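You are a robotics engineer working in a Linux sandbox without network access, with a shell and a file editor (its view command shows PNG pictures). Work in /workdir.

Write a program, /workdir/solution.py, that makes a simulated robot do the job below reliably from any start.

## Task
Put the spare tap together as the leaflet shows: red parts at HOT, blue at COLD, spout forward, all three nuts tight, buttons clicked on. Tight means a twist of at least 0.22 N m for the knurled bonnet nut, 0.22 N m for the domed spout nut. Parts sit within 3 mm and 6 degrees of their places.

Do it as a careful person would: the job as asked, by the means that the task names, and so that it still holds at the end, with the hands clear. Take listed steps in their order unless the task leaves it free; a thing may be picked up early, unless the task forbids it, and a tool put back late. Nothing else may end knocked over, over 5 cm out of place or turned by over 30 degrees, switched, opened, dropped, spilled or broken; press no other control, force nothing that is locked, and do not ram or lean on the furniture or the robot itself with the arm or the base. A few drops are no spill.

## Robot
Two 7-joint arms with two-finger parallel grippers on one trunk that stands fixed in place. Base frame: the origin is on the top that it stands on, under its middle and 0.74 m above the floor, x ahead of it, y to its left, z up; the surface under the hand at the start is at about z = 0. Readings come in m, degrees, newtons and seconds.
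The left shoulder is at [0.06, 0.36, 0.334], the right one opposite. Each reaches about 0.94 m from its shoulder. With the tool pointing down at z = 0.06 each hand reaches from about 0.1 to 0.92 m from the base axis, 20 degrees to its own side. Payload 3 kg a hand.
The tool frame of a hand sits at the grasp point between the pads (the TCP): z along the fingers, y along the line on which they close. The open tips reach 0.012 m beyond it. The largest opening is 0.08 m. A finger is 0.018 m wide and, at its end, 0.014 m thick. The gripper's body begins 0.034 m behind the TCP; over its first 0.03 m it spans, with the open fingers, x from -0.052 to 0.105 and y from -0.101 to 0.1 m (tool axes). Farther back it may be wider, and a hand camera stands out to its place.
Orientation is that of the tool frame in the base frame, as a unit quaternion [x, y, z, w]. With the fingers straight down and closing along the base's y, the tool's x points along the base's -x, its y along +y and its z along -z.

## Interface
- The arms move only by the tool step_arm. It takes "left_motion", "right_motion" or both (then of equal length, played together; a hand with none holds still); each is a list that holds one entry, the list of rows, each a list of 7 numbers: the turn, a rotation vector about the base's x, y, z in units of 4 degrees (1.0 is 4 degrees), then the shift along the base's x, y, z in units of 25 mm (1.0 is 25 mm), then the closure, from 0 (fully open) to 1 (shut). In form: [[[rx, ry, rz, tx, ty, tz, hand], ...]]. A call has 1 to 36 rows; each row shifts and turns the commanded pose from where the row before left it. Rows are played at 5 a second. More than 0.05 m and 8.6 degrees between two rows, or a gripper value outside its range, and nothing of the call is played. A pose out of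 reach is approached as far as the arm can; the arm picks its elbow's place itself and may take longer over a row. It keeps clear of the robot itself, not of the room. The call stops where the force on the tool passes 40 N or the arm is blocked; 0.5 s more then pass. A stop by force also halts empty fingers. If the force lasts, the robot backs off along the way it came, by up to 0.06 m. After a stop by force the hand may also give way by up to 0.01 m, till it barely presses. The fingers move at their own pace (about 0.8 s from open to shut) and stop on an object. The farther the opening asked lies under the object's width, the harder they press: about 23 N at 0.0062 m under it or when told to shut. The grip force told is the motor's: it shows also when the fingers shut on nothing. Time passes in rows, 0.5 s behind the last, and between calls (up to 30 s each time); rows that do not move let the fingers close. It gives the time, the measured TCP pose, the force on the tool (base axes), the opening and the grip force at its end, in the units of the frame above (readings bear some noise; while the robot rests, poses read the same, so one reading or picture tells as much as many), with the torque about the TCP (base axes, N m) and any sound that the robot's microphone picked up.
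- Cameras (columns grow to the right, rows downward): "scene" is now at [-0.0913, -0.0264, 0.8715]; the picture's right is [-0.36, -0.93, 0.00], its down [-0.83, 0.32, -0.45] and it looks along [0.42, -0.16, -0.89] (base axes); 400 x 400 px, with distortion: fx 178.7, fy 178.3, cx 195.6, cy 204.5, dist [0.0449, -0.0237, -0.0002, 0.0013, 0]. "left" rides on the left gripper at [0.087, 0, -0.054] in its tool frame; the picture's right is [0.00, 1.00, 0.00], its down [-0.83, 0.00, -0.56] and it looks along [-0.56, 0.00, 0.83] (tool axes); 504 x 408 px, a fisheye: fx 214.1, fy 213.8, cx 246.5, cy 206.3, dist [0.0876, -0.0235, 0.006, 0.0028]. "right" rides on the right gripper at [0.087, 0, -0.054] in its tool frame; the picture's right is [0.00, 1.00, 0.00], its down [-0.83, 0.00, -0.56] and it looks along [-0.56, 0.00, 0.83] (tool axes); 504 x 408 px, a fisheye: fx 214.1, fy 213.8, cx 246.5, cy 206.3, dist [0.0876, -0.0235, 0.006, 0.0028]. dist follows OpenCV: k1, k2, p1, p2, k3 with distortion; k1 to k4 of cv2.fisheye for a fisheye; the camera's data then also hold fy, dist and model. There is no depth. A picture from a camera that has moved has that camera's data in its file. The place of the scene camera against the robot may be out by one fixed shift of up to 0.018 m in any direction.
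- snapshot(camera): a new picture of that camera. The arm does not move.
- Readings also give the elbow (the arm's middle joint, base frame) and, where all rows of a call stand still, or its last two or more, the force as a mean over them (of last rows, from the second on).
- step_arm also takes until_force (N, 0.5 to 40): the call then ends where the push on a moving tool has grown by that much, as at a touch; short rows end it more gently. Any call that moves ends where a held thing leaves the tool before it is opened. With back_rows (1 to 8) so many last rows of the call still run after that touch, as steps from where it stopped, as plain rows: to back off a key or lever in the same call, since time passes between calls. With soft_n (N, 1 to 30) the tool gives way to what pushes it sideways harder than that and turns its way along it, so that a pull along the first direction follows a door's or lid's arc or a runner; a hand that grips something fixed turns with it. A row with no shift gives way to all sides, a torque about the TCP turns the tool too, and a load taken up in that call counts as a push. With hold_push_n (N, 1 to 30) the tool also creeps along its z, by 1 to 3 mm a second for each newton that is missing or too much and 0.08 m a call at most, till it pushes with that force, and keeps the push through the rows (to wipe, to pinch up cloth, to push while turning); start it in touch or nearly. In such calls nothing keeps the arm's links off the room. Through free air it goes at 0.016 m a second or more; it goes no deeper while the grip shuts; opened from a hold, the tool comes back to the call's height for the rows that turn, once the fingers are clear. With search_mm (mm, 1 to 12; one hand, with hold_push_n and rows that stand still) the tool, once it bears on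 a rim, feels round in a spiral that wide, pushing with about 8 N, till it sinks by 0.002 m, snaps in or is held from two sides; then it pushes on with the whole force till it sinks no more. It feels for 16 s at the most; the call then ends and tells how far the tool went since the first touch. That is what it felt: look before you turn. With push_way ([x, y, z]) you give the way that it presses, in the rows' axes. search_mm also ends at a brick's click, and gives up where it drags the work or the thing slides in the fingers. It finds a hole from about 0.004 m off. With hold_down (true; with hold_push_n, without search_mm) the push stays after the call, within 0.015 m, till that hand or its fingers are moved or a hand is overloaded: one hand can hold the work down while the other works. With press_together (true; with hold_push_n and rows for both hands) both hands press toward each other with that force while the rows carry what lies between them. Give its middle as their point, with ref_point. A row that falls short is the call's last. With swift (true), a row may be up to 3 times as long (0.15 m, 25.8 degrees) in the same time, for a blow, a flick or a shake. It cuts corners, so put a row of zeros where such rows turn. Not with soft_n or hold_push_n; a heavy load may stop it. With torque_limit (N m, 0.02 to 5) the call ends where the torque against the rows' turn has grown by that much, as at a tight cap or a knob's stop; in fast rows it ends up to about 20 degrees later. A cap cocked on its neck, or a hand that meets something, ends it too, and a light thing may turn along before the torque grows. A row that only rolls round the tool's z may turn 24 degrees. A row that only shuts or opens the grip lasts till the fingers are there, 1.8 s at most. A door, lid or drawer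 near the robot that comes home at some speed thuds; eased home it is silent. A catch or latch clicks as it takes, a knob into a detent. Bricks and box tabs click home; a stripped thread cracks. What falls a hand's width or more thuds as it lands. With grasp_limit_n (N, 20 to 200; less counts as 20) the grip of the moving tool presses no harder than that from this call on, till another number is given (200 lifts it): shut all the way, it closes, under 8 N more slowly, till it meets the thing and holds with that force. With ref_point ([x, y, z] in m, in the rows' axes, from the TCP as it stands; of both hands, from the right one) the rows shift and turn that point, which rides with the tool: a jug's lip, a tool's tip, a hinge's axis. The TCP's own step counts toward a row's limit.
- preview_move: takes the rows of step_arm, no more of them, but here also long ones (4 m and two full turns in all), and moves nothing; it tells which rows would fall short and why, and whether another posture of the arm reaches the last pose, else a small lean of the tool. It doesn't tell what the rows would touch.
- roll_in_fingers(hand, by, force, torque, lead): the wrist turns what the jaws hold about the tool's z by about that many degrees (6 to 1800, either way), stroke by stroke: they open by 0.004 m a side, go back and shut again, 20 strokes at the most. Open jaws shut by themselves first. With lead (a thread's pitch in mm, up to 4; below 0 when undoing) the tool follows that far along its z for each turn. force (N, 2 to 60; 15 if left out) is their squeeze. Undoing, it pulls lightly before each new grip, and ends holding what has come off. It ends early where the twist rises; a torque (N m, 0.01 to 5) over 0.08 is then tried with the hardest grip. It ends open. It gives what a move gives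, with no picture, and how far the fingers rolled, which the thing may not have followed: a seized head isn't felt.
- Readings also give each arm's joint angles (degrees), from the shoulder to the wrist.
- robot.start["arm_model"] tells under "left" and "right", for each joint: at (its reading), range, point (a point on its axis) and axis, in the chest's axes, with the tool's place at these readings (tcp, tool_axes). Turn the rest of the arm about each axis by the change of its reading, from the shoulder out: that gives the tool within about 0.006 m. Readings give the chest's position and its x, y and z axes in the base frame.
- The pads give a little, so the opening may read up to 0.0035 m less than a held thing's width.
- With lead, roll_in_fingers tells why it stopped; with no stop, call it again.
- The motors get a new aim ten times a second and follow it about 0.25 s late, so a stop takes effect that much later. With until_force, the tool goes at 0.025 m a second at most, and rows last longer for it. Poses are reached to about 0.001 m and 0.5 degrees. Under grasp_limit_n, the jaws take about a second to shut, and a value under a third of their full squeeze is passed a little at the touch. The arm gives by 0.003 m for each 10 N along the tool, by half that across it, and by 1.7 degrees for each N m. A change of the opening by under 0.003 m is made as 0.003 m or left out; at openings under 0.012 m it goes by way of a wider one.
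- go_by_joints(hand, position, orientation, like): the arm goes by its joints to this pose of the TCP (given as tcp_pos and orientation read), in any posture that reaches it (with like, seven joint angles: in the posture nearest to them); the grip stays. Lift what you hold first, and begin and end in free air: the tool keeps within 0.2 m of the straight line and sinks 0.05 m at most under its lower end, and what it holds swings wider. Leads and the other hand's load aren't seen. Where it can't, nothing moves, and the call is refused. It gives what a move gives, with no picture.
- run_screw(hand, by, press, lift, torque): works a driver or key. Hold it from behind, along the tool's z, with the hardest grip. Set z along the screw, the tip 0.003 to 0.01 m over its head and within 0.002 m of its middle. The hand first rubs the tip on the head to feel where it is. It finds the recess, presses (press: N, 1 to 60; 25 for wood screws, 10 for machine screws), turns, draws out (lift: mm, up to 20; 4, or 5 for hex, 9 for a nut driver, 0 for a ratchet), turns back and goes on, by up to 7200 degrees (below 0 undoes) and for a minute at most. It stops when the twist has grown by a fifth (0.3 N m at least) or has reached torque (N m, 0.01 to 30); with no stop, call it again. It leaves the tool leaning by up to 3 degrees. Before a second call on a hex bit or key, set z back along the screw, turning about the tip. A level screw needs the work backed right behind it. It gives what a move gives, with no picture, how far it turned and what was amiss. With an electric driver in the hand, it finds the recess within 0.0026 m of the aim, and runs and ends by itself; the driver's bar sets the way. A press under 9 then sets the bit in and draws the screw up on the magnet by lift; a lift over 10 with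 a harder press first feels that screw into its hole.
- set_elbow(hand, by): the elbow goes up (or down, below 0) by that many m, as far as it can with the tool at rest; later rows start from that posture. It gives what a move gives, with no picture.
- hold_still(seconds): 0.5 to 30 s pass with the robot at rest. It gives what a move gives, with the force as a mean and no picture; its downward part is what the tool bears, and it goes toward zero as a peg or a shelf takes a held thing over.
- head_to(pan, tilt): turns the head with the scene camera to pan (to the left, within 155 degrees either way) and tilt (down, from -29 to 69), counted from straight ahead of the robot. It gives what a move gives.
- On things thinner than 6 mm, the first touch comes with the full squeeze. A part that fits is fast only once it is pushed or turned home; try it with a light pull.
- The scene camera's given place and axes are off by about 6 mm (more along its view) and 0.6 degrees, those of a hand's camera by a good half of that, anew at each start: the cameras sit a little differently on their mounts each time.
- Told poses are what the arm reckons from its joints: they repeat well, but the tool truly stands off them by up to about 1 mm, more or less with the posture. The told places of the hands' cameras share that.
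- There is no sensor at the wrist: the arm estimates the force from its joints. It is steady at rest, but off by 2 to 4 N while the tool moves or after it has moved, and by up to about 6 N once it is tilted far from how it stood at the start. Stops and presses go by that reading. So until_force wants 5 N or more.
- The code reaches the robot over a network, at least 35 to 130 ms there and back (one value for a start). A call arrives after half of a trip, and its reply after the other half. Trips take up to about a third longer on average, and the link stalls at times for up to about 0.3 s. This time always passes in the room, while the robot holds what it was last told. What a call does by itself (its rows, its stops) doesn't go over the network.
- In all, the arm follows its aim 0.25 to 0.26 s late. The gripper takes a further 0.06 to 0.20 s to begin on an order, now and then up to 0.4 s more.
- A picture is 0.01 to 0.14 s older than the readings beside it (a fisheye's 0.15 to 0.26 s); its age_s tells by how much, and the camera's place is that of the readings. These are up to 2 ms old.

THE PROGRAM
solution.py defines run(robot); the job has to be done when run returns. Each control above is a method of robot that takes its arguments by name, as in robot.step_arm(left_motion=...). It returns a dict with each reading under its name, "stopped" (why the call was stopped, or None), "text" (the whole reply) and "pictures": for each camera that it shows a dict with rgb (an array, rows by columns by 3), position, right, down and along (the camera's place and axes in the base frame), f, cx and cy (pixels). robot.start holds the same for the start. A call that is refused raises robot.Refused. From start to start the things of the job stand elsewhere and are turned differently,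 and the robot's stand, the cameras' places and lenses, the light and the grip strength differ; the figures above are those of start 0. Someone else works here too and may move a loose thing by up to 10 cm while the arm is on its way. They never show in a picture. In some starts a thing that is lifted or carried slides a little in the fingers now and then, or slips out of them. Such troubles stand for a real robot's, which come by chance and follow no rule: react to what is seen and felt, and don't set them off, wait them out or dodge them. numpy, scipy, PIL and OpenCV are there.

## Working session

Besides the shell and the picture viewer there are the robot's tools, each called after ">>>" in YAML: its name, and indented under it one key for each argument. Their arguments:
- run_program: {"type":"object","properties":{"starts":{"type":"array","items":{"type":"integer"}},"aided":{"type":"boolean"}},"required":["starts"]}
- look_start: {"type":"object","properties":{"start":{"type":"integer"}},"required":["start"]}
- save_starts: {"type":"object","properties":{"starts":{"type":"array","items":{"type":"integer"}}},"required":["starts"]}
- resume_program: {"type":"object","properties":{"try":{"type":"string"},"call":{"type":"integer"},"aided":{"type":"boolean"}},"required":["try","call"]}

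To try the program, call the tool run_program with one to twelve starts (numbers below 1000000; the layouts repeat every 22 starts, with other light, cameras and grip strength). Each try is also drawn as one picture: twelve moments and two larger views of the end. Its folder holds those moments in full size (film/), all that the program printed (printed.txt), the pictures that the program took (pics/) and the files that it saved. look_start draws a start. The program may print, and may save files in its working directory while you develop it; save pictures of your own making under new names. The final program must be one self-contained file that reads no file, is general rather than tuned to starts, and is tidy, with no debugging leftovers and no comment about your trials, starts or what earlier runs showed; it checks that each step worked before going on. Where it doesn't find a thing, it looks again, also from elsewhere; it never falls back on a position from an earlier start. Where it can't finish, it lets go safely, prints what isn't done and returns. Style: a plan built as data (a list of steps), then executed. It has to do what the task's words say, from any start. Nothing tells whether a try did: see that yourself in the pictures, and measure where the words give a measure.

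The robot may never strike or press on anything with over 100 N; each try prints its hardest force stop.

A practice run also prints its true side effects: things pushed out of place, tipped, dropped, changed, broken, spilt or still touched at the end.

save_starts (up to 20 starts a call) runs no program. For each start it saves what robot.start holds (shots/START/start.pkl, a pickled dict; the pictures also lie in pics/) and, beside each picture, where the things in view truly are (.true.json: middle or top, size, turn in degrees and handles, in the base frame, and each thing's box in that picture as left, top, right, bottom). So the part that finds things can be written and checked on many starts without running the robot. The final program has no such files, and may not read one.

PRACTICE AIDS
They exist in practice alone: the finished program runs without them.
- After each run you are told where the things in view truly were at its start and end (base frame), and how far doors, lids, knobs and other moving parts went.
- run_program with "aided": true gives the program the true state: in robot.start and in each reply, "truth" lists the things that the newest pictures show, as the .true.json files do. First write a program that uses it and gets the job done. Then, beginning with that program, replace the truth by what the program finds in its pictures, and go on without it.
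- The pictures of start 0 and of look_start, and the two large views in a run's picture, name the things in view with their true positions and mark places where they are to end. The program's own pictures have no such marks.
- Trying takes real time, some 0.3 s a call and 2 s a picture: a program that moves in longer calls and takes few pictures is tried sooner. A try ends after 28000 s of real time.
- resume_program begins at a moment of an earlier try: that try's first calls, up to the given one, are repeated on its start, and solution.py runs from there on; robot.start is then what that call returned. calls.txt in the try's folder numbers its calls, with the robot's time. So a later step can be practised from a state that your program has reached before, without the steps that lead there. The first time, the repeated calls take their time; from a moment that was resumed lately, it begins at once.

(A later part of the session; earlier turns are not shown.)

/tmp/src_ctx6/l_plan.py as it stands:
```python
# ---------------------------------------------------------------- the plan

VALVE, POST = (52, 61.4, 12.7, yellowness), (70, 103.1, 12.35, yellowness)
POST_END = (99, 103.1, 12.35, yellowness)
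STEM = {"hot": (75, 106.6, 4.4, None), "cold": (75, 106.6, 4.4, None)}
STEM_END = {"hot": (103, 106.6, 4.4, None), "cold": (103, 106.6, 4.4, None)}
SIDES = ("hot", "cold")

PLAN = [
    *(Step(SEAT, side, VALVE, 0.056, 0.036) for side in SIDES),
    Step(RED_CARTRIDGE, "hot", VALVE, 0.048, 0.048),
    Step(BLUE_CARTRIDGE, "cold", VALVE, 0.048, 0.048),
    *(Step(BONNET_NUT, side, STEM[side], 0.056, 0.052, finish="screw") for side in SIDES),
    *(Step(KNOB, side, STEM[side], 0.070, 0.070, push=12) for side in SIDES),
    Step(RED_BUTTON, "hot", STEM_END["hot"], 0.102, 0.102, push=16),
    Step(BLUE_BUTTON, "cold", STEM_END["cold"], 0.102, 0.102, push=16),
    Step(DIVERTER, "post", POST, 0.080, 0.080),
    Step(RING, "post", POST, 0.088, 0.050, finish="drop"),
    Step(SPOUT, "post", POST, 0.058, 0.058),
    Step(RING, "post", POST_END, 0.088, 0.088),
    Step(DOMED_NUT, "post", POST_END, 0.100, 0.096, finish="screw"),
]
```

```bash
cd /workdir; cat src/g_arm.py src/i_scout.py
```

```text
# ---------------------------------------------------------------- arms

FULL_OPENING = 0.08
WRIST_BACK, WRIST_ASIDE = 0.207, 0.088      # the wrist's centre from the TCP
WRIST_REACH = (0.215, 0.712)                # of the wrist's centre from the shoulder
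TWIST_RANGE = 150.0                         # either side of the middle
TUCKED = 0.36                               # from the shoulder, for a swing round it


def straight(start, goal, stride=0.03, swing=7.5):
    """Poses on the straight way to the goal, a row apart."""
    spin = Rotation.from_matrix(goal.R @ start.R.T).as_rotvec()
    count = max(1, int(np.ceil(max(length(goal.p - start.p) / stride, np.degrees(length(spin)) / swing))))
    return [start.nudged(np.concatenate([goal.p - start.p, spin]) * k / count) for k in range(1, count + 1)]


def camera_at(place, orientation):
    """The tool's pose that puts its camera at this place."""
    return Pose(place - orientation @ CAMERA_MOUNT.p, orientation)


class Arm:
    """One arm: its readings, its reach, its moves and its camera."""

    def __init__(self, robot, side):
        self.robot, self.side = robot, side
        self.sign = 1 if side == "left" else -1
        self.shoulder = np.array(robot.start["chest position"]) + robot.start["arm_model"][side]["point"][0]
        self.twist_middle = -45.0 * self.sign
        self.parking = self.from_polar((60 * self.sign, TUCKED, 0.36, 0, 0, 0))
        self.correction, self.gain = np.zeros(6), np.ones(3)
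        self.closure = 0.0
        self.held = None        # a sighting in the tool's frame
        self.width = 0.0        # of that part, where it is gripped
        self.heard = ""
        self._read(robot.start)

    def _read(self, reply):
        def value(name):
            return np.array(reply[f"{self.side}_{name}"], float)
        self.pose = Pose(value("tcp_pos"), Rotation.from_quat(value("orientation")).as_matrix())
        self.force, self.opening, self.elbow = value("wrist_force"), float(value("opening")), value("elbow")
        self.heard += "".join(line for line in reply.get("text", "").splitlines() if line.startswith("heard"))
        return reply.get("stopped")

    # Poses about the shoulder: azimuth, radius, height, lean (two numbers) and twist.

    def polar(self, pose):
        offset = pose.p - self.shoulder
        azimuth = bearing(offset)
        local = turn("z", -azimuth) @ pose.R @ pointing_down()
        lean = unit(cross(UP, local[:, 2])) * angle_between(UP, local[:, 2])
        twist = bearing((Rotation.from_rotvec(-lean, degrees=True).as_matrix() @ local)[:, 0])
        twist = self.twist_middle + wrap(twist - self.twist_middle)
        return vec(azimuth, length(offset[:2]), pose.p[2], lean[0], lean[1], twist)

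    def from_polar(self, polar):
        azimuth, radius, height, lean_x, lean_y, twist = polar
        place = self.shoulder * (1, 1, 0) + turn("z", azimuth) @ vec(radius, 0, height)
        lean = Rotation.from_rotvec([lean_x, lean_y, 0], degrees=True).as_matrix()
        return Pose(place, turn("z", azimuth) @ lean @ pointing_down(twist))

    def twist(self, pose):
        """The wrist's twist from the middle of its range."""
        return self.polar(pose)[5] - self.twist_middle

    def wrist(self, pose):
        """Where the wrist's centre is when the tool has this pose."""
        along = pose.R[:, 2]
        flange = pose.p - WRIST_BACK * along
        outward = unit((flange - self.shoulder) * (1, 1, 0))
        return flange - WRIST_ASIDE * unit(cross(along, cross(UP, outward)))

    def spare_reach(self, pose):
        span = length(self.wrist(pose) - self.shoulder)
        return min(span - WRIST_REACH[0], WRIST_REACH[1] - span)

    def reaches(self, pose):
        return self.spare_reach(pose) > 0 and abs(self.twist(pose)) < TWIST_RANGE

    def within_reach(self, pose):
        """The pose, moved toward or away from the shoulder as far as the reach needs."""
        outward = unit((pose.p - self.shoulder) * (1, 1, 0))
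        shifts = sorted(np.arange(-0.3, 0.3, 0.005), key=abs)
        return next((pose + outward * s for s in shifts if self.spare_reach(pose + outward * s) > 0.012), pose)

    def tucked(self, pose):
        """The pose, drawn in toward the shoulder."""
        offset = (pose.p - self.shoulder) * (1, 1, 0)
        return self.within_reach(pose + unit(offset) * min(TUCKED - length(offset), 0))

    def arc(self, start, goal):
        """A way round the shoulder that keeps the wrist's twist within its range."""
        a, b = self.polar(start), self.polar(goal)
        change = b - a
        shift = np.hypot(np.radians(change[0]) * max(a[1], b[1]), length(change[1:3]))
        lean = np.radians(length(a[3:5]) + length(b[3:5]))
        swing = abs(change[0] + change[5]) + length(change[3:5]) + abs(change[0]) * lean
        count = max(1, int(np.ceil(max(shift / 0.04, swing / 7.8))))
        return [self.from_polar(a + change * k / count) for k in range(1, count + 1)]

    # Moves

    def _motion(self, poses):
        rows, last = [], self.pose
        for pose in poses:
            spin = Rotation.from_matrix(pose.R @ last.R.T).as_rotvec(degrees=True)
            rows.append([*map(float, spin / 4), *map(float, (pose.p - last.p) / 0.025), self.closure])
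            last = pose
        return {f"{self.side}_motion": [rows]}

    def can_follow(self, poses):
        samples = poses[::-1][::len(poses) // 30 + 1][::-1]
        return "would fall short" not in self.robot.preview_move(**self._motion(samples))["text"]

    def play(self, poses, give=1.0, **options):
        """Lead the tool through these poses; gives the reason if the move was stopped.

        While the readings agree with the commanded pose, that pose is the steadier of the two and is kept.
        give widens that agreement for moves in which the work bends the arm.
        """
        for first in range(0, len(poses), 36):
            rows = poses[first:first + 36]
            if first and length(rows[0].p - self.pose.p) > 0.048:
                return "it fell short of its way"
            start, aim = self.pose, rows[-1]
            stopped = self._read(self.robot.step_arm(**self._motion(rows), **options))
            if stopped:
                way = unit(aim.p - start.p)
                aim, give = Pose(start.p + way * ((self.pose.p - start.p) @ way), aim.R), 1.0
            if length(self.pose.p - aim.p) < 1.3 * MM * give and angle_apart(self.pose.R, aim.R) < 0.6 * give:
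                self.pose = aim
            if stopped:
                return stopped
        return None

    def follow(self, poses):
        stopped = self.play(list(poses) + [poses[-1]])
        if stopped:
            raise Trouble(f"the {self.side} arm was stopped: {stopped}")
        if length(self.pose.p - poses[-1].p) > 0.012:
            raise Trouble(f"the {self.side} arm fell short of its aim")

    def move(self, goal, stride=0.03):
        self.follow(straight(self.pose, goal, stride))

    def raise_elbow(self):
        """With the elbow swung out the tool stands well off its told place, so the elbow is kept up."""
        across = unit(cross(UP, self.wrist(self.pose) - self.shoulder))
        for _ in range(2):
            if abs((self.elbow - self.shoulder) @ across) > 0.04:
                self._read(self.robot.set_elbow(hand=self.side, by=0.3))

    def feel(self, goal, force, stride):
        """Move slowly until something resists with this force; tells whether it did."""
        return self.play(straight(self.pose, goal, stride), until_force=force) is not None

    def set_opening(self, opening, **options):
        self.closure = float(np.clip(1 - opening / FULL_OPENING, 0, 1))
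        self.play([self.pose], give=4, **options)

    def grips(self):
        """Whether the jaws are shut on something as wide as the part that they are to hold."""
        return self.closure == 1 and max(self.width - 0.0055, 0.004) < self.opening < self.width + 0.002

    def look(self):
        self.play([self.pose])
        picture = self.robot.snapshot(camera=self.side)["pictures"][self.side]
        return View(picture, self.pose.p, self.opening, self.correction, self.gain)


# ---------------------------------------------------------------- moving about and looking

SWEEPS = {  # camera places and attitudes (x, y, z, yaw, pitch) that cover the table
    "left": ((0.44, 0.2, 0.36, 0, 20), (0.28, 0.2, 0.3, -20, 30), (0.13, 0.12, 0.3, -60, 30), (0.29, 0.02, 0.3, -30, 25)),
    "right": ((0.44, 0.02, 0.36, 20, 20), (0.44, -0.18, 0.36, 10, 20), (0.3, -0.16, 0.3, 20, 25), (0.15, -0.16, 0.3, 60, 30),
              (0.44, -0.38, 0.36, 0, 20), (0.26, -0.36, 0.3, 0, 32), (0.2, -0.58, 0.3, -40, 30)),
}


class Scout:
    """Takes the arms over the table and keeps the bench's record up to date."""

    def __init__(self, robot):
        self.arms = [Arm(robot, "left"), Arm(robot, "right")]
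        self.bench = self.worker = self.helper = None
        self.assembled = []     # the parts as they are to end

    @staticmethod
    def is_clear(arm, poses, relief, margin):
        """Whether the hand and what it holds have this much room at all these poses."""
        ahead = finger_points(round(arm.opening if arm.held else FULL_OPENING * (1 - arm.closure), 3))
        if arm.held:
            ahead = np.concatenate([ahead, arm.held.skin[::3]])
        return all(relief.body_room(arm, pose) >= margin and relief.room(pose @ ahead) >= margin for pose in poses)

    def way(self, arm, goal, relief):
        """Poses that lead up, over and down to the goal, clear of everything; or None."""
        def climb(pose, height):
            return [arm.within_reach(pose + UP * rise) for rise in np.arange(0, max(height - pose.p[2], MM), 0.025)]

        def clear(poses, margin):
            return self.is_clear(arm, poses, relief, margin)
        direct = straight(arm.pose, goal)
        if len(direct) <= 4 and clear(direct, 0.005) and abs(arm.twist(goal) - arm.twist(arm.pose)) < 60:
            return direct
        for tuck, height in itertools.product((False, True), (0.19, 0.25, 0.31, 0.37, 0.43)):
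            up, down = climb(arm.pose, height), climb(goal, height)[::-1]
            stops = [up[-1], arm.tucked(up[-1]), arm.tucked(down[0]), down[0]] if tuck else [up[-1], down[0]]
            over = [arm.within_reach(pose) for a, b in zip(stops, stops[1:]) for pose in arm.arc(a, b)]
            if clear(over, 0.010) and clear(down[:-1], 0.0):
                corners = [arm.pose, *up[1:], *over, *down[1:-1], goal]
                return [pose for a, b in zip(corners, corners[1:]) for pose in straight(a, b, 0.046, 8.4)]
        return None

    def try_go(self, arm, goal, relief=None, onward=(), park=True):
        """Travel to the goal if there is a way to it and on to these poses; the other arm first gets out of it."""
        for other in self.arms:
            if park and other is not arm and length(other.pose.p - other.parking.p) > 0.02:
                self.go(other, other.parking, park=False)
        path = self.way(arm, goal, relief or self.bench.relief())
        if path is None or not arm.can_follow([*path, *onward]):
            return False
        arm.follow(path)
        arm.raise_elbow()
        return True

    def go(self, arm, goal, **options):
        if not self.try_go(arm, goal, **options):
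            raise Trouble(f"the {arm.side} arm found no clear way")

    def sweep(self, shift=(0, 0, 0)):
        """Pictures of the whole table, by arm, taken from above everything that stands on it."""
        views = {}
        for arm in self.arms:
            arm.closure = 0.0
            arm.move(arm.within_reach(arm.pose + UP * max(0.36 - arm.pose.p[2], 0)))
            arm.move(arm.tucked(arm.pose))
        for arm in self.arms[::-1]:
            arm.follow(arm.arc(arm.pose, arm.parking))
        for arm in self.arms:
            views[arm] = []
            for *place, yaw, pitch in SWEEPS[arm.side]:
                goal = camera_at(vec(*place) + shift, pointing_down(yaw, pitch))
                arm.follow(arm.arc(arm.pose, arm.within_reach(goal)))
                arm.raise_elbow()
                views[arm].append(arm.look())
            arm.move(arm.tucked(arm.pose))
            arm.follow(arm.arc(arm.pose, arm.parking))
        return views

    def survey(self):
        """Find the tap, calibrate both cameras on it and take stock of the table."""
        for shift in ((0, 0, 0), (-0.04, 0.05, 0.04)):
            views = self.sweep(shift)
            everything = [view for arm in self.arms for view in views[arm]]
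            tap = find_tap(everything)
            if tap:
                break
        else:
            raise Trouble("the tap is nowhere to be seen")
        self.worker, self.helper = sorted(self.arms, key=lambda arm: length(arm.shoulder - tap.p))
        for arm in self.arms:
            arm.gain = white_balance(views[arm], tap)
            for view in views[arm]:
                view.balance(arm.gain)
        self.bench = Bench(tap, self.arms, everything)
        close = {arm: self.round_the_tap(arm) for arm in (self.helper, self.worker)}
        for arm, doubt in ((self.worker, 0.005), (self.helper, 0.0003)):
            arm.correction, tap, share = calibrate(close[arm] + nearest_views(views[arm], tap.p, 3), tap, doubt)
            if arm is self.worker and share < 0.15:
                raise Trouble("the tap's ports do not show clearly enough")
            for view in views[arm] + close[arm]:
                view.correct(arm.correction)
            if arm is self.worker:
                self.bench = Bench(tap, self.arms, everything)
        beyond = self.peek(tap @ vec(0, -0.26, 0), 180)
        self.bench.take_stock(everything + close[self.worker] + [beyond] * bool(beyond))

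    def round_the_tap(self, arm):
        """Pictures of the tap's ports from all sides."""
        views = []
        stops = (("hot", -135), ("post", -80), ("cold", -25), ("post", 25), ("hot", 80), ("cold", 135))
        for port, twist in stops if arm is self.worker else stops[::2]:
            place = self.bench.tap @ (PORTS[port] * (1, 1, 0) + UP * 0.16)
            yaw = bearing(place - arm.shoulder) + arm.twist_middle + twist
            if self.try_go(arm, arm.within_reach(Pose(place, pointing_down(yaw)))):
                views.append(arm.look())
        return views

    def peek(self, point, heading):
        """A picture of this point from a hand's height, from the side that the heading names; or None."""
        place = point * (1, 1, 0) + turn("z", heading) @ vec(0.07, 0, 0.24)
        relief = self.bench.relief()
        for arm in (self.worker, self.helper):
            if arm.held:
                continue
            arm.closure = 0.0
            poses = [camera_at(place, pointing_down(yaw, pitch)) for yaw in range(0, 360, 30) for pitch in (10, 25, 40)]
            poses = [pose for pose in poses if arm.reaches(pose) and relief.body_room(arm, pose) >= 0.01]
            poses.sort(key=lambda pose: angle_between((pose @ CAMERA_MOUNT).R[:, 2], point - place)
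                       + 0.15 * abs(arm.twist(pose) - arm.twist(arm.pose)))
            if any(self.try_go(arm, pose, relief) for pose in poses[:3]):
                return arm.look()
        return None

    def scan(self, point, first_heading=0):
        """Pictures of this point from three sides; the parts that they show are noted."""
        views = [view for k in range(3) for view in [self.peek(point, first_heading + 120 * k)] if view]
        self.bench.inspected.append(point)
        self.bench.screen(views)
        self.bench.note_parts(views, Grid.around(point, 0.17, TABLE.cell))
        return views

    def look_twice(self, arm, point, relief):
        """Pictures of this point from straight above, if there is room for that, and from where the hand is."""
        start = arm.pose
        shift = (point - (start @ CAMERA_MOUNT).p) * (1, 1, 0)
        for share, rise in itertools.product((1.0, 0.6), (0.02, 0.05, 0.08)) if length(shift) > 0.025 else ():
            raised = start + UP * rise
            path = straight(start, raised) + straight(raised, raised + share * shift)
            if all(map(arm.reaches, path)) and self.is_clear(arm, path, relief, 0.005) and arm.can_follow(path):
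                arm.follow(path)
                view = arm.look()
                arm.follow(path[-2::-1] + [start])
                return [view, arm.look()]
        return [arm.look()]
```

```bash
cd /workdir; cat src/j_handle.py
```

```text
# ---------------------------------------------------------------- taking up and setting down

PLAY = 0.010                        # of the open jaws round a part
TIGHT_JAWS = (0.004, 0.0), (0.012, -0.004), (0.012, 0.004)      # where room is short: play, and how far off the middle
LIFT = 0.04                         # from a grasp to the pose from which the hand looks and comes down
FINGER_COST = {BLOCKED: np.inf, 0.0: 9.0, 0.002: 4.0, 0.005: 1.5, 0.010: 0.0}
BODY_COST = {BLOCKED: np.inf, 0.0: 16.0, 0.002: 9.0, 0.005: 2.5, 0.010: 0.0}
AWKWARD = 12.0                      # a cost from which a better way is worth a search


@dataclass
class Approach:
    """A way to take up a part.

    grasp is the tool's pose in the part's frame once the jaws are shut to this width. They come down with this
    opening, so far off the part's middle along the line on which they close. suits tells whether it can be fitted so.
    """
    cost: float
    arm: Arm
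    grasp: Pose
    width: float
    opening: float
    off_middle: float
    suits: bool

    def goal(self, seen):
        return seen.pose @ self.grasp @ Pose(vec(0, self.off_middle, 0))

    def hover(self, seen):
        return self.arm.within_reach(self.goal(seen) + UP * LIFT)


def unlike(approaches):
    """The approaches without those that are much like a better one."""
    kept = []
    for approach in approaches:
        if all(other.arm is not approach.arm or angle_apart(other.grasp.R, approach.grasp.R) > 14 for other in kept):
            kept.append(approach)
            yield approach


def part_grasp(kind, pitch, aside):
    """The tool's pose on an upright part, with the fingertips' lowest corner at the grip's height."""
    R = pointing_down(0, pitch)
    aside = np.clip(aside - np.clip(pitch / 4, -5, 5) * MM, -6 * MM, 6 * MM)
    rise = max((aside - corner) * R[2, 0] for corner in (-0.009, 0.009))
    return Pose(UP * (kind.grip.height + rise) - R @ vec(aside, 0, 0.012), R)


def tube_grasp(station, roll, yaw=0.0, pitch=0.0):
    """The tool's pose on the spout's tube; at yaw 0 the camera is on the side of the hub."""
    R = turn("x", roll) @ pointing_down(yaw, pitch)
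    return TUBE @ Pose(vec(station, 0, 0) - R @ vec(0, 0, 0.003), R)


def roll_round_tube(grasp):
    behind = -TUBE.R.T @ grasp.R[:, 2]
    return float(np.degrees(np.arctan2(-behind[1], behind[2])))


def level_roll(spout):
    """The roll round the tube of a grip from straight above."""
    return roll_round_tube(Pose(np.zeros(3), spout.R.T @ pointing_down()))


def part_grasps(seen, tight):
    """Ways to grip a small part, each as (cost, grasp, width, whether it suits the fitting)."""
    grip = seen.kind.grip
    pitches = (-15, -7, 0, 7, 14, 21, 28, 35, 40, 45) if tight else (-15, 0, 10, 20, 30, 40)
    for pitch, aside in itertools.product(pitches, (-4, 0, 4) if tight else (0,)):
        grasp = part_grasp(seen.kind, pitch, aside * MM)
        suits = abs(pitch) <= grip.lean and (aside == 0 or grip.lean > 0)
        for yaw in range(0, 360, 5 if tight else 10):
            yield abs(pitch) / 12 + abs(aside) / 4, Pose(np.zeros(3), turn("z", yaw)) @ grasp, grip.width, suits


def sees_through_hub(grasp):
    """Whether the camera looks down the hub's bore in this grip, as it must to lead the spout onto its post."""
    camera = grasp @ CAMERA_MOUNT.p
    return length(camera[:2]) < 0.011 and camera[2] > 0.07 and abs(roll_round_tube(grasp)) < 11


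def spout_grasps(seen, tight):
    """The same for the spout, which is gripped by its tube."""
    level = level_roll(seen.pose)
    grasps = [(abs(station - 0.075) / 0.01 + abs(pitch - 18) / 10 + abs(roll) / 5, tube_grasp(station, roll, 0, pitch))
              for station, roll, pitch in itertools.product((0.067, 0.075, 0.083), (-8, 0, 8), (10, 18, 26)) if abs(level) < 40]
    stations = np.arange(0.03, 0.125, 0.01) if tight else (0.04, 0.055, 0.07, 0.09)
    for station, lean, yaw, pitch in itertools.product(stations, range(-30, 31, 10), (0, 180), range(-15, 50, 15)):
        cost = abs(station - 0.05) / 0.02 + abs(pitch - 5) / 15 + min(abs(wrap(level + lean)), 35) / 15 + abs(lean) / 30
        grasps.append((cost, tube_grasp(station, level + lean, yaw, pitch)))
    return [(cost, grasp, SPOUT.grip.width, sees_through_hub(grasp)) for cost, grasp in grasps
            if SPOUT_SHAPE.distance(grasp @ HAND_BODY[::3]).min() > 0.004]


class Handler(Scout):
    """Finds parts, takes them up and sets them aside."""

    def rate(self, seen, relief, tight):
        """The approaches to a part that an arm reaches and that have room."""
        for cost, grasp, width, suits in (spout_grasps if seen.kind is SPOUT else part_grasps)(seen, tight):
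            for play, off in TIGHT_JAWS if tight else [(PLAY, 0.0)]:
                pose = seen.pose @ grasp @ Pose(vec(0, off, 0))
                fingers = pose @ finger_points(width + play)
                room = FINGER_COST[relief.room(fingers)]
                if room == np.inf:
                    continue
                total = cost + room + 3 * tight + abs(off) / 0.001 + self.hand_cost(seen, pose, fingers)
                for arm in self.arms:
                    fits = suits and arm is self.worker
                    extra = self.arm_cost(arm, pose, relief) + 6 * (not fits)
                    if extra < np.inf:
                        yield Approach(total + extra, arm, grasp, width, width + play, off, fits)

    def hand_cost(self, seen, pose, fingers):
        """For fingers that come down on something unknown, and for a pose that has failed before."""
        low = fingers[fingers[:, 2] < 0.022]
        low = low[seen.kind.shape.distance(seen.pose.local(low)) > 0.009]
        return (5 * self.bench.clutter[TABLE.cells(low)].sum() / (len(low) + 30)
                + 8 * sum(length(pose.p - snag.p) < 0.015 and angle_apart(pose.R, snag.R) < 25 for snag in self.bench.snags))

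    def arm_cost(self, arm, pose, relief):
        """For a pose near the arm's limits, near the other arm or with little room for the hand's body."""
        if (spare := arm.spare_reach(pose)) < 0 or (twist := abs(arm.twist(pose))) > TWIST_RANGE:
            return np.inf
        other = self.helper if arm is self.worker else self.worker
        return (BODY_COST[relief.body_room(arm, pose)] + twist / 150 + 4 * ramp(spare, 0.025, 0) + 2 * (arm is self.helper)
                + 6 * ramp(length((pose.p - other.shoulder)[:2]), 0.26, 0.14))

    def approaches(self, seen, without=(), coming=()):
        """The ways to take up a part, the best first."""
        relief = self.bench.relief(without=[seen, *without], coming=coming)
        found = list(self.rate(seen, relief, tight=False))
        if all(approach.cost > AWKWARD for approach in found):
            found += self.rate(seen, relief, tight=True)
        return sorted(found, key=lambda approach: approach.cost)

    def look_closely(self, arm, seen, relief):
        """The part as the hand's camera sees it now, or None if it is not there."""
        views = self.look_twice(arm, seen.middle, relief)
        if seen.kind is SPOUT:
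            now = fit_spout(views, seen.pose, (3, 2))
            return now if now.score > FAINT and length(now.middle - seen.middle) < 0.006 else None
        self.bench.screen(views)
        now = sight_again([view for view in views if view.shows(seen.middle[None])[0]] or views, seen)
        return now if now.score > 0.36 else None

    def take(self, seen, approaches):
        """Take up a part by the first approach that has a way to it; gives that, or None if the part has gone."""
        bench, kind, relief = self.bench, seen.kind, self.bench.relief(without=[seen])
        for approach in itertools.islice(unlike(approaches), 40):
            arm = approach.arm
            arm.closure = 1 - (approach.width + PLAY) / FULL_OPENING
            if self.try_go(arm, approach.hover(seen), relief, [approach.goal(seen)]):
                break
        else:
            raise Trouble(f"no arm finds a way to the {kind.name}")
        now = self.look_closely(arm, seen, relief)
        if now is None:
            bench.forget(seen)
            self.look_for(seen)
            return None
        seen.pose = now.pose
        goal, hover = approach.goal(seen), approach.hover(seen)
        arm.closure = 1 - approach.opening / FULL_OPENING
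        arm.move(hover)
        if arm.feel(goal, 8, 4 * MM) and arm.pose.p[2] > goal.p[2] + 0.002:
            bench.snags.append(goal)
            raise Trouble(f"the hand met something over the {kind.name}")
        bench.forget(seen)
        self.close_on(arm, Sighting(kind, approach.grasp.inverse() + arm.pose.R.T @ (goal.p - arm.pose.p)), approach.width)
        arm.move(arm.pose + UP * 0.004)
        arm.move(hover, 0.012)
        self.check_grip(arm)
        return approach

    def close_on(self, arm, held, width, squeeze=None):
        arm.play([arm.pose])
        arm.set_opening(0, grasp_limit_n=squeeze or held.kind.grip.squeeze)
        arm.play([arm.pose] * 2, give=4)
        arm.held, arm.width = held, width
        self.check_grip(arm)

    @staticmethod
    def check_grip(arm):
        if not arm.grips():
            raise Trouble(f"the {arm.held.kind.name} is not between the fingers as it should be")

    @staticmethod
    def let_go(arm):
        """Open the jaws; gives the part as it then stands."""
        seen = Sighting(arm.held.kind, arm.pose @ arm.held.pose, arm.held.score)
        arm.set_opening(arm.width + PLAY)
        arm.held = None
        return seen

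    def passes(self, giving, taker):
        """The grips in which the other hand can take the spout from this one, each as (cost, angle between the hands, grasp)."""
        for apart, station in itertools.product(range(100, 191, 10), (0.04,) if taker is self.worker else (0.07, 0.085, 0.1, 0.115)):
            grasp = tube_grasp(station, roll_round_tube(giving) + taker.sign * apart, 0 if taker is self.worker else 180)
            gap = min(hands_gap(giving, grasp + grasp.R[:, 2] * -back) for back in (0, 0.03, 0.06))
            if gap > 0.006 and SPOUT_SHAPE.distance(grasp @ HAND_BODY[::3]).min() > 0.004:
                yield ramp(gap, 0.016, 0.006) + abs(apart - 150) / 200, apart, grasp

    def pass_spout(self, giver, taker, apart, grasp):
        """The hands meet ahead of the robot, each leaning to its own side, with the tube pointing at the chest."""
        roll = roll_round_tube(giver.held.pose.inverse())
        tube = Pose(vec(0.44, 0, 0.29), turn("z", 180) @ turn("x", giver.sign * apart / 2 - roll))
        self.go(giver, tube @ TUBE.inverse() @ giver.held.pose.inverse(), park=False)
        goal = giver.pose @ giver.held.pose @ grasp
        taker.closure = 0.4
        self.go(taker, goal + goal.R[:, 2] * -0.13, park=False)
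        taker.move(goal + goal.R[:, 2] * -0.06)
        if taker.feel(goal, 8, 5 * MM):
            taker.move(goal + goal.R[:, 2] * -0.13)
            raise Trouble("the hands met")
        self.close_on(taker, Sighting(SPOUT, grasp.inverse()), giver.width)
        self.let_go(giver)
        giver.set_opening(0.048)
        giver.move(giver.pose + giver.pose.R[:, 2] * -0.13)
        self.check_grip(taker)

    def hand_over(self):
        """Pass the spout to the other hand and back, so that the working hand grips it more nearly from above."""
        worker, helper = self.worker, self.helper
        theres = self.passes(worker.held.pose.inverse(), helper) if worker.held else [(0, None, helper.held.pose.inverse())]
        options = [(abs(roll_round_tube(back[2])) / 15 + there[0] + back[0], there[1:], back[1:])
                   for there in theres for back in self.passes(there[2], worker)]
        if not options:
            raise Trouble("the other hand has no room on the spout")
        _, there, back = min(options, key=lambda option: option[0])
        if worker.held:
            self.pass_spout(worker, helper, *there)
        self.pass_spout(helper, worker, *back)

    def right_the_spout(self, arm):
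        """Pass the spout from hand to hand until it can be set down upright; gives the arm that then holds it."""
        for _ in range(3):
            if abs(roll_round_tube(arm.held.pose.inverse())) < 15:
                break
            self.hand_over()
            arm = self.worker
        return arm

    def bare_spots(self, arm):
        """Poses for what the hand holds, on bare spots that the working arm reaches well; the best first."""
        bench, held = self.bench, arm.held
        heights = bench.relief(coming=self.assembled).grown[0.0]
        to_any, to_tall = (ndimage.distance_transform_edt(~taken) * TABLE.cell
                           for taken in ((heights > 0) | (bench.clutter > 0.5) | ~bench.top, heights > 0.04))
        bare = np.minimum(to_any, to_tall / 2)
        spots = [xy for xy in TABLE.xy[::8, ::8].reshape(-1, 2) if 0.32 < length(xy - self.worker.shoulder[:2]) < 0.65
                 and length(xy - self.helper.shoulder[:2]) > 0.3 and 0.15 < xy[0] < bench.tap.p[0] + 0.03 and xy[1] < 0.22]
        attitude, skin = SPOUT_AT_REST if held.kind is SPOUT else np.eye(3), held.kind.shape.skin[::5]
        options = []
        for yaw in range(0, 360, 30):
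            R = turn("z", yaw) @ attitude
            points = skin @ R.T
            for xy in spots:
                part = Pose(vec(*(xy - points[:, :2].mean(0)), -points[:, 2].min()), R)
                gap = min(bare[TABLE.cells(part.p + points)].min(), 0.04)
                if gap > 0.008 and (held.kind is not SPOUT or self.worker.reaches(part @ tube_grasp(0.075, 0, 0, 18))):
                    options.append((length(xy - arm.pose.p[:2]) / 30 + abs(wrap(yaw)) / 1e5 - gap, part))
        return [part for _, part in sorted(options, key=lambda option: option[0])]

    def set_aside(self, arm):
        """Set what the hand holds down on a bare spot."""
        if arm.held.kind is SPOUT:
            arm = self.right_the_spout(arm)
        relief = self.bench.relief()
        poses = (part @ arm.held.pose.inverse() for part in self.bare_spots(arm))
        poses = (pose for pose in poses
                 if arm.reaches(pose) and arm.reaches(pose + UP * LIFT) and relief.body_room(arm, pose) >= 0.005)
        for pose in itertools.islice(poses, 0, 120, 4):
            if self.try_go(arm, pose + UP * LIFT, relief):
                break
        else:
            raise Trouble(f"there is no bare spot for the {arm.held.kind.name}")
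        if not arm.feel(pose + UP * 0.006, 6, 4 * MM):
            arm.feel(pose + UP * -0.002, 6, 1.2 * MM)
        seen = self.let_go(arm)
        if seen.kind is not SPOUT:
            seen.pose = Pose(seen.pose.p * (1, 1, 0))
        self.bench.loose.append(seen)
        arm.move(arm.pose + UP * LIFT)
        if seen.kind is SPOUT:
            self.look_for(seen)

    def look_for(self, last):
        """Look round the place where a part was last known to be."""
        views = self.scan(last.middle, 40 * len(self.bench.inspected))
        if last.kind is SPOUT:
            self.bench.note_spout(views, Grid.around(last.middle, 0.2, TABLE.cell), last.pose)

    def move_aside(self, seen):
        """Take a part to a bare spot; tells whether that was done."""
        approaches = self.approaches(seen)
        approach = approaches and self.take(seen, approaches)
        if approach:
            self.bench.clutter[TABLE.cells(seen.skin)] = 1
            self.set_aside(approach.arm)
        return bool(approach)

    def find(self, kind, count=1):
        """So many sure sightings of this kind; while they are lacking, the hands look again and from elsewhere."""
        bench = self.bench

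        def in_a_blind_spot():
            self.look_for(Sighting(kind, Pose(bench.blind_spot() - kind.shape.skin.mean(0))))

        def round_the_spout():
            for spout in bench.sightings(SPOUT):
                self.scan(spout.middle, 60)

        def under_the_spout():
            for spout in bench.sightings(SPOUT):
                if self.move_aside(spout):
                    self.scan(spout.middle)

        def everywhere():
            views = [view for pictures in self.sweep((-0.04, 0.05, 0.02)).values() for view in pictures]
            bench.screen(views)
            if kind is SPOUT:
                bench.note_spout(views, TABLE)
            bench.note_parts(views, TABLE)
        searches = iter([round_the_spout, *[in_a_blind_spot] * 4, under_the_spout, everywhere, *[in_a_blind_spot] * 8])
        while True:
            found = bench.sightings(kind)[:count]
            doubtful = next((seen for seen in found if seen.score < SURE and not bench.was_inspected(seen)), None)
            if doubtful:
                bench.forget(doubtful)
                self.look_for(doubtful)
            elif len(found) == count:
                return found
            elif search := next(searches, None):
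                search()
            else:
                raise Trouble(f"a {kind.name} is nowhere to be seen")

    def make_room(self, seen):
        """Move aside the neighbour that keeps the hand from this part."""
        def gap(other):
            return other.kind.shape.distance(other.pose.local(seen.pose.p))
        neighbours = sorted((other for other in self.bench.loose
                             if other is not seen and other.score > LIKELY and gap(other) < 0.12), key=gap)
        for count in range(1, len(neighbours) + 1):
            if self.approaches(seen, without=neighbours[:count]):
                self.move_aside(neighbours[count - 1])
                return
        raise Trouble(f"the hand has no room at the {seen.kind.name}")

    def fetch(self, kind):
        """Bring a part of this kind into the working hand, in a grip that suits its fitting."""
        for _ in range(8):
            seen = self.find(kind)[0]
            approaches = self.approaches(seen)
            if not approaches:
                self.make_room(seen)
                continue
            approach = self.take(seen, approaches)
            if approach and approach.suits:
                return
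            if approach:
                self.set_aside(approach.arm)
        raise Trouble(f"the {kind.name} could not be taken up")
```

```bash
cd /workdir; cat src/k_fit.py src/l_plan.py dev/log.py dev/r1.py dev/r3.py dev/res.sh dev/v.sh
```

```text
# ---------------------------------------------------------------- fitting the parts

@dataclass(frozen=True)
class Aim:
    """What the camera finds on a port: a shape round its axis, from which height up, and its tone."""
    shape: Shape
    low: float
    tone: object

    @property
    def top(self):
        return self.shape.skin[:, 2].max()


@dataclass(frozen=True)
class Step:
    """One part onto one port.

    The part's foot is led down to the height rests, pushed with so many newtons, and belongs at the height home.
    It gets there by that push, with a click, by a drop or by screwing.
    """
    kind: Kind
    port: str
    aim: Aim
    rests: float
    home: float
    push: float = 6.0
    by: str = "push"

    @property
    def name(self):
        return f"{self.kind.name} at {self.port.upper() if self.port != 'post' else 'the post'}"

    def placed(self, tap):
        """The part as it is to end."""
        return Sighting(self.kind, tap @ Pose(PORTS[self.port] * (1, 1, 0) + UP * self.home, turn("z", 180)))


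THREAD_PITCH = 1.5 * MM
HOVER = 0.028
STROKE = 135        # the wrist's twist either side of its middle while screwing
DECK = 0.05


def brass_shows(view, axis, radius, height, arc):
    """Whether a port looks like brass at this radius and height, along an arc that faces the camera."""
    toward = unit((view.pose.p - axis) * (1, 1, 0))
    points = np.array([axis + UP * height + turn("z", angle) @ toward * radius for angle in np.linspace(-arc / 2, arc / 2, 12)])
    return brass(view.colours(points)[0]) > 0.25


class Fitter(Handler):
    """Carries out the steps of the plan."""

    def attitudes(self, step, axis, grasp, relief):
        """A part's orientations on its port that leave the hand room in this grasp, the best first."""
        arm, options = self.worker, []
        for yaw in range(150, 211, 10) if step.kind is SPOUT else range(0, 360, 10):
            R = self.bench.tap.R @ turn("z", yaw)
            pose = Pose(axis + UP * step.rests, R) @ grasp
            hover = pose + UP * (step.aim.top + HOVER - step.rests)
            room = relief.body_room(arm, pose)
            if room >= 0.002 and arm.reaches(pose) and arm.reaches(hover):
                twist = STROKE if step.by == "screw" else arm.twist(arm.pose) / 2
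                cost = abs(yaw - 180) if step.kind is SPOUT else abs(arm.twist(pose) - twist) / 60
                options.append((cost + BODY_COST[room] + ramp(arm.spare_reach(hover), 0.02, 0), R))
        return [R for _, R in sorted(options, key=lambda option: option[0])]

    def come_over(self, step, grasp):
        """Take the hand to where it holds a part over its port in this grasp; gives the port's axis and the part's orientation."""
        arm, bench = self.worker, self.bench
        axis = bench.tap @ (PORTS[step.port] * (1, 1, 0))
        relief = bench.relief(bare_port=step.port)
        for R in self.attitudes(step, axis, grasp, relief)[:6]:
            if self.try_go(arm, Pose(axis + UP * (step.aim.top + HOVER), R) @ grasp, relief):
                break
        else:
            raise Trouble(f"the hand has no room for the {step.name}")
        views = self.look_twice(arm, axis, relief)
        if arm.held:
            self.check_grip(arm)
            if step.kind is SPOUT:
                self.sight_held(arm, views)
            for view in views:
                view.blank(view.tool @ arm.held.skin)
        return self.sight_port(views, step.aim, axis), R

    def sight_held(self, arm, views):
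        pass

    @staticmethod
    def sight_port(views, aim, axis):
        """The port's axis as these views show it."""
        pose, share = fit_pose(views, aim.shape, Pose(axis), upright(views), (5, 3, 2, 1.5),
                               creases=False, tone=aim.tone, spacing=0.7 * MM, lowest=aim.low)
        return pose.p * (1, 1, 0) if share > 0.1 and length(pose.p - axis) < 0.006 else axis

    def lower(self, step, axis, R):
        """Lead the part down onto its place and push it home."""
        arm = self.worker

        def with_foot_at(height):
            return Pose(axis + UP * height, R) @ arm.held.pose.inverse()

        def is_down():
            return (arm.pose @ arm.held.pose).p[2] < step.rests + 0.003
        arm.move(with_foot_at(step.aim.top + 0.006), 0.012)
        arm.heard = ""
        beyond = 0.0 if step.by == "drop" else 0.002 + 0.0003 * step.push
        for _ in range(2):
            arm.feel(with_foot_at(step.rests - beyond), step.push, 1.5 * MM)
            if is_down():
                break
        else:
            arm.play([arm.pose] * 2, hold_push_n=max(step.push, 8), search_mm=4, push_way=[0, 0, -1])
        self.check_grip(arm)
        if not is_down():
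            raise Trouble(f"the {step.name} does not go in")

    def screw(self, step, axis):
        """Run the nut down its thread in strokes of the wrist until it twice resists at once, and tighten it."""
        arm, grip = self.worker, step.kind.grip
        low = step.home + grip.height + 0.013

        def stroke(twist, height, stride, **options):
            start, angle = arm.pose, twist - arm.twist(arm.pose)
            count = max(1, int(np.ceil(abs(angle) / stride)))
            shift = vec(*axis[:2], height) - start.p
            arm.play([Pose(start.p + shift * k / count, turn("z", angle * k / count) @ start.R)
                      for k in range(1, count + 1)], **options)
            return arm.twist(start) - arm.twist(arm.pose)

        def take_hold(height):
            arm.set_opening(grip.width + 1.4 * PLAY)
            stroke(STROKE, height, 22)
            self.close_on(arm, arm.held, arm.width, squeeze=32)
        strokes = []
        while len(strokes) < 2 or max(strokes[-2:]) > 45:
            if len(strokes) == 14:
                raise Trouble(f"the {step.name} does not come tight")
            lead = (arm.twist(arm.pose) + STROKE) / 360 * THREAD_PITCH
            strokes.append(stroke(-STROKE, arm.pose.p[2] - lead, 12, give=4, torque_limit=0.35))
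            take_hold(low + THREAD_PITCH * 0.6)
        stroke(STROKE - 70, low, 4, give=4)
        return sum(strokes)

    def withdraw(self, arm):
        arm.move(arm.within_reach(arm.pose + UP * 0.05), 0.012)

    def is_home(self, step, axis):
        """Whether a picture shows the part on its place: by its colour, or else by how much of the brass port it hides."""
        view, look, top = self.worker.look(), step.kind.look, PORTS[step.port][2]
        if look and look.tone in (red, blue):
            rises = np.arange(-0.004, 0.015, 0.5 * MM)
            scores = silhouette([view], look.face, Pose(axis + UP * step.home), look.tone, look.contrast, np.outer(rises, UP))
            return scores.max() > 0.3 and rises[scores.argmax()] < 0.003
        hides = step.home + step.kind.height if step.kind.radius > PORT_RADIUS else DECK
        bare = [brass_shows(view, axis, PORT_RADIUS, z, 70) for z in np.arange(hides + 0.004, top - 0.001, 0.002)]
        hidden = [brass_shows(view, axis, PORT_RADIUS, z, 70) for z in np.arange(DECK + 0.002, min(hides - 0.005, top), 0.002)]
        return all(band.mean() > 0.4 for band in bare) and np.sum(hidden) <= 0.3 * np.size(hidden)

    def clear_the_way(self, plan):
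        """Find all parts, and move aside those that the hand could hardly take up once the steps before theirs are done."""
        self.assembled = [step.placed(self.bench.tap) for step in plan]
        for kind in (SPOUT, *KINDS):
            turns = [index for index, step in enumerate(plan) if step.kind is kind]
            for seen in self.find(kind, len(turns)):
                later = self.approaches(seen, coming=self.assembled[:turns[-1]])
                if not later or later[0].cost > AWKWARD:
                    now = self.approaches(seen)
                    if now and (not later or now[0].cost < later[0].cost - 4):
                        self.move_aside(seen)

    def recover(self):
        """Back off after a trouble, and set down what a hand still holds."""
        for arm in self.arms:
            lost = arm.held and not arm.grips() and self.let_go(arm)
            if arm.pose.p[2] < 0.16:
                self.withdraw(arm)
            if arm.held:
                self.set_aside(arm)
            elif lost:
                self.look_for(lost)

    def carry_out(self, step):
        arm = self.worker
        self.fetch(step.kind)
        axis, R = self.come_over(step, arm.held.pose.inverse())
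        self.lower(step, axis, R)
        if step.by == "screw":
            self.screw(step, axis)
        self.let_go(arm)
        self.withdraw(arm)
        self.is_home(step, axis)
        self.bench.fitted.append(Sighting(step.kind, Pose(axis + UP * step.home, R)))


# ---------------------------------------------------------------- the plan

SIDES = {"hot": red, "cold": blue}
VALVE = Aim(Shape.turned([(50, 61.4, 12.7)]), 0.052, yellowness)
FLANGE = {side: Aim(Shape.turned([(62, 64.5, 12.1), (64.5, 106.6, 4.4)]), 0.062, colour) for side, colour in SIDES.items()}
STEM = {side: Aim(FLANGE[side].shape, 0.072, colour) for side, colour in SIDES.items()}
STEM_END = {side: Aim(Shape.turned([(100, 106.6, 4.4)]), 0.102, colour) for side, colour in SIDES.items()}
POST = Aim(Shape.turned([(50, 103.1, 12.35)]), 0.07, yellowness)
POST_END = Aim(POST.shape, 0.097, yellowness)

PLAN = [
    *(Step(SEAT, side, VALVE, 0.056, 0.036) for side in SIDES),
    Step(RED_CARTRIDGE, "hot", VALVE, 0.048, 0.048),
    Step(BLUE_CARTRIDGE, "cold", VALVE, 0.048, 0.048),
    *(Step(BONNET_NUT, side, FLANGE[side], 0.056, 0.052, by="screw") for side in SIDES),
    *(Step(KNOB, side, STEM[side], 0.070, 0.070, push=12) for side in SIDES),
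    Step(RED_BUTTON, "hot", STEM_END["hot"], 0.102, 0.102, push=16, by="click"),
    Step(BLUE_BUTTON, "cold", STEM_END["cold"], 0.102, 0.102, push=16, by="click"),
    Step(DIVERTER, "post", POST, 0.080, 0.080),
    Step(RING, "post", POST, 0.088, 0.050, by="drop"),
    Step(SPOUT, "post", POST, 0.062, 0.058, by="drop"),
    Step(RING, "post", POST_END, 0.088, 0.088),
    Step(DOMED_NUT, "post", POST_END, 0.100, 0.096, by="screw"),
]


import pickle, traceback, time as _time, zlib
np.set_printoptions(precision=1, suppress=True, linewidth=200)
class Spy:
    """dev: logs calls, keeps pictures and truth"""
    def __init__(s, robot):
        s.r = robot; s.start = robot.start; s.Refused = robot.Refused; s.shots = []; s.truth = []; s.tag = ''; s.t = 0; s.f = open('calls.log', 'w'); s.n = 0; s.step = None
    def __getattr__(s, name):
        def call(**kw):
            r = getattr(s.r, name)(**kw); s.n += 1
            if 'time_s' in r: s.t = r['time_s']
            if 'right_joint angles' in r: s.q = {k: np.array(r[k + '_joint angles']) for k in ('left', 'right')}
            if r.get('truth'): s.truth = r['truth']
            if name == 'snapshot': s.last = r['pictures'][kw['camera']]; s.truth = r.get('truth') or []
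            side = 'left' if 'left_motion' in kw else 'right'
            extra = [l for l in r['text'].split('\n') if l.startswith(('heard', 'stopped')) or 'would fall' in l]
            o = {k: v for k, v in kw.items() if 'motion' not in k}
            if name == 'step_arm':
                m = np.array(kw[side + '_motion'][0]); g = lambda k: np.array(r[f'{side}_{k}'])
                print(s.n, f'{s.t:.0f}', s.tag, side[0], len(m), 'rz%.0f dz%.1f c%.2f' % (m[:, 2].sum() * 4, m[:, 5].sum() * 25, m[-1, 6]), o or '', g('tcp_pos') * 1000, 'F', g('wrist_force'), 'Tz%.2f' % g('wrist_torque')[2], 'op%.1f gf%.0f' % (g('opening') * 1000, g('gripper_force')), [e[:60] for e in extra] or '', ('\n   TEXT ' + r['text'].split('time_s')[0][:500]) if 'search_mm' in kw else '', file=s.f, flush=True)
            elif name != 'preview_move' or extra: print(s.n, name, o, [e[:200] for e in extra], file=s.f, flush=True)
            return r
        return call
SPY = None
def say(*a, quiet=True):
    if not quiet: print(f'[{SPY.n} {SPY.t:.0f}s]', *a, flush=True)
    print(f'## [{SPY.n} {SPY.t:.0f}s]', *a, file=SPY.f, flush=True)
KEY = dict(zip(KINDS + (SPOUT,), ['rubber valve seat', 'red cart', 'blue cart', 'bonnet', 'acrylic knob', 'red index', 'blue index', 'diverter', 'bearing ring', 'domed', 'swivel spout']))
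MID = dict(zip(KINDS + (SPOUT,), [vec(0, 0, z * MM) for z in (6, 30, 30, 8, 16, 5, 5, 17, 4, 13)] + [vec(.08, 0, .036)]))
def err(kind, pose):
    c = pose @ MID[kind]; T = [t for t in SPY.truth if KEY[kind] in t['name']]
    if not T: return 'no truth'
    t = min(T, key=lambda t: length(t['centre'] - c))
    return f"true-est {(t['centre'] - c) * 1000} tilt {t['tilt']}/{angle_between(pose.R[:, 2], UP):.0f}" + (f" yaw {t['yaw']}/{bearing(pose.R[:, 0]) + 90:.0f}" if kind is SPOUT else '')
def hook(cls, name, after=None, before=None):
    old = getattr(cls, name); static = isinstance(cls.__dict__.get(name), staticmethod)
    def new(*a, **k):
        tag = SPY.tag
        if name != 'look': SPY.tag = name
        if before: before(*a, **k)
        try: r = old(*a, **k)
        finally: SPY.tag = tag
        if after: after(r, *a, **k)
        return r
    setattr(cls, name, staticmethod(new) if static else new)
def _look(v, arm):
    c = dict(SPY.last); c['rgb'] = cv2.imencode('.png', c['rgb'])[1]
    c.update(p=arm.pose.p, R=arm.pose.R, opening=arm.opening, cor=arm.correction, gain=arm.gain, side=arm.side, q=SPY.q[arm.side], tag=SPY.tag, n=SPY.n, truth=SPY.truth, step=getattr(SPY, 'step', None),
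             held=arm.held and (arm.held.kind.name, arm.held.pose.p, arm.held.pose.R))
    with open('shots.pkl', 'ab') as f: pickle.dump(c, f)
    if arm.held: say('   held', err(arm.held.kind, arm.pose @ arm.held.pose), 'op%.1f' % (arm.opening * 1000), quiet=True)
hook(Arm, 'look', _look)
def _survey(r, s):
    say('tap', s.bench.tap.p * 1000, round(bearing(s.bench.tap.R[:, 0]), 2), [(a.correction * 1000) for a in s.arms])
    say(' '.join(f'{x.kind.name}:{x.score:.2f}({x.pose.p[0]*1000:.0f},{x.pose.p[1]*1000:.0f})' for x in s.bench.loose))
hook(Scout, 'survey', _survey)
hook(Scout, 'scan', before=lambda s, p, *a: say('  scan', p * 1000))
hook(Scout, 'sweep'); hook(Scout, 'round_the_tap')
hook(Handler, 'look_closely', lambda r, s, arm, seen: say('  close', seen.kind.name, seen.pose.p[:2] * 1000, arm.side, 'lean%.0f' % angle_between(-arm.pose.R[:, 2], UP), r and f'{r.score:.2f} moved {(r.pose.p - seen.pose.p)[:2] * 1000} ' + err(r.kind, r.pose)))
hook(Handler, 'take', lambda r, s, *a: r and (r.arm.look(), None))
hook(Handler, 'set_aside', lambda r, s, arm: say('  set aside', s.bench.loose[-1].kind.name, s.bench.loose[-1].pose.p * 1000))
hook(Handler, 'pass_spout', lambda r, s, g, t, *a: t.look(), before=lambda s, g, t, apart, gr: say('  pass', g.side, apart, 'stations', TUBE.local(g.held.pose.inverse().p)[0] * 1000 // 1, TUBE.local(gr.p)[0] * 1000 // 1, 'roll %.0f' % roll_round_tube(gr)))
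hook(Fitter, 'sight_port', lambda r, s, v, step, axis: say('  port', (r - axis)[:2] * 1000))
hook(Handler, 'move_aside', before=lambda s, x: say('  aside', x.kind.name))
hook(Fitter, 'bring_over'); hook(Fitter, 'screw')
hook(Fitter, 'lower', lambda r, s, step, *a: say('  foot %.1f' % ((s.worker.pose @ s.worker.held.pose).p[2] * 1000 - step.rests * 1000), s.worker.force, s.worker.heard))
hook(Fitter, 'confirm', lambda r, s, step, axis, R: say('  done', err(step.kind, Pose(axis + UP * step.home, R))))
def _step(s, step):
    SPY.step = PLAN.index(step); say('STEP', SPY.step, step.name)
    b = s.bench; N = lambda L: [(x.kind.name, x.pose.p, x.pose.R, x.score) for x in L]
    pickle.dump(dict(n=SPY.n, tap=(b.tap.p, b.tap.R), fixtures=b.fixtures.astype(np.float16), clutter=b.clutter.astype(np.float16), top=b.top, loose=N(b.loose), fitted=N(b.fitted), cor=[a.correction for a in s.arms], gain=[a.gain for a in s.arms], closure=[a.closure for a in s.arms], worker=s.arms.index(s.worker)), open(f'state{SPY.step}.pkl', 'wb'))
hook(Fitter, 'carry_out', before=_step)
def brief():
    import sys
    t, e, tb = sys.exc_info()
    return f'{t.__name__}: {e} @ ' + ' > '.join(f'{f.name}:{f.lineno}' for f in traceback.extract_tb(tb) if f.name not in ('new', 'run'))

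def restore(f, path):
    st = pickle.load(open(path, 'rb')); N = lambda L: [Sighting(BYNAME[n], Pose(p, R), sc) for n, p, R, sc in L]
    b = f.bench = Bench.__new__(Bench); b.tap = Pose(*st['tap']); b.fixtures = st['fixtures'].astype(np.float32); b.clutter = st['clutter'].astype(np.float32)
    b.top = st.get('top', TABLE.xy[..., 1] > -0.5); b.snags = []; f.assembled = [s.placed(b.tap) for s in PLAN]; b.loose, b.fitted = N(st['loose']), N(st['fitted']); f.worker = f.arms[st['worker']]; f.helper = f.arms[1 - st['worker']]
    for a, c, g, k in zip(f.arms, st['cor'], st['gain'], st['closure']): a.correction, a.gain, a.closure = c, g, k
BYNAME = {k.name: k for k in KINDS + (SPOUT,)}


def run(robot):
    global SPY
    SPY = Spy(robot); f = Fitter(SPY); failed = 0
    try:
        f.survey(); f.clear_the_way(PLAN)
        for step in PLAN:
            for k in range(3):
                try:
                    f.carry_out(step); break
                except Trouble:
                    say(SPY.step, brief(), quiet=False); f.recover()
            else:
                failed += 1
                if failed > 1: return
        f.go(f.worker, f.worker.parking); say('finished', quiet=False)
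    except Exception:
        say(SPY.step, brief(), quiet=False)


def run(robot):
    global SPY
    SPY = Spy(robot); f = Fitter(SPY)
    restore(f, STATE); first = int(STATE.split('state')[-1][:-4])
    try:
        for step in PLAN[first:]:
            for k in range(2):
                try:
                    f.carry_out(step); break
                except Trouble:
                    say(SPY.step, brief(), quiet=False); f.recover()
            else: return
        f.go(f.worker, f.worker.parking); say('finished', quiet=False)
    except Exception:
        say(SPY.step, brief(), quiet=False)
#!/bin/bash
# res.sh RUN STEP [runner]: build a resuming solution with the state embedded
cd /workdir; python - "$@" <<'P'
import sys,pickle,zlib,base64,glob,os
d=glob.glob(f'/workdir/runs/{sys.argv[1]}*')[0]; raw=open(f'{d}/state{sys.argv[2]}.pkl','rb').read()
open('/tmp/st.py','w').write(f"\nimport base64\nSTATE='state{sys.argv[2]}.pkl'\nopen(STATE,'wb').write(zlib.decompress(base64.b64decode({base64.b64encode(zlib.compress(raw))!r})))\n")
print(os.path.basename(d),'call',pickle.loads(raw)['n'])
P
dev/build.sh solution.py dev/log.py /tmp/st.py ${3:-dev/r3.py}
#!/bin/bash
# v.sh RUNGLOB [from step]: compact log
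for d in /workdir/runs/$1*; do echo "== $(basename $d)"; grep -h "##" $d/calls.log | grep -v "spout:\|seat:" | sed -E 's/^## \[[0-9]+ [0-9]+s\] +//; s/true-est//; s/ tilt 0\/0//; s/ +/ /g; s/\[ /[/g' | tr '\n' ';' | sed 's/STEP/\n/g' | awk -v f=${2:-0} 'NR==1&&f==0 || NR>1&&$1>=f'; echo; done
```

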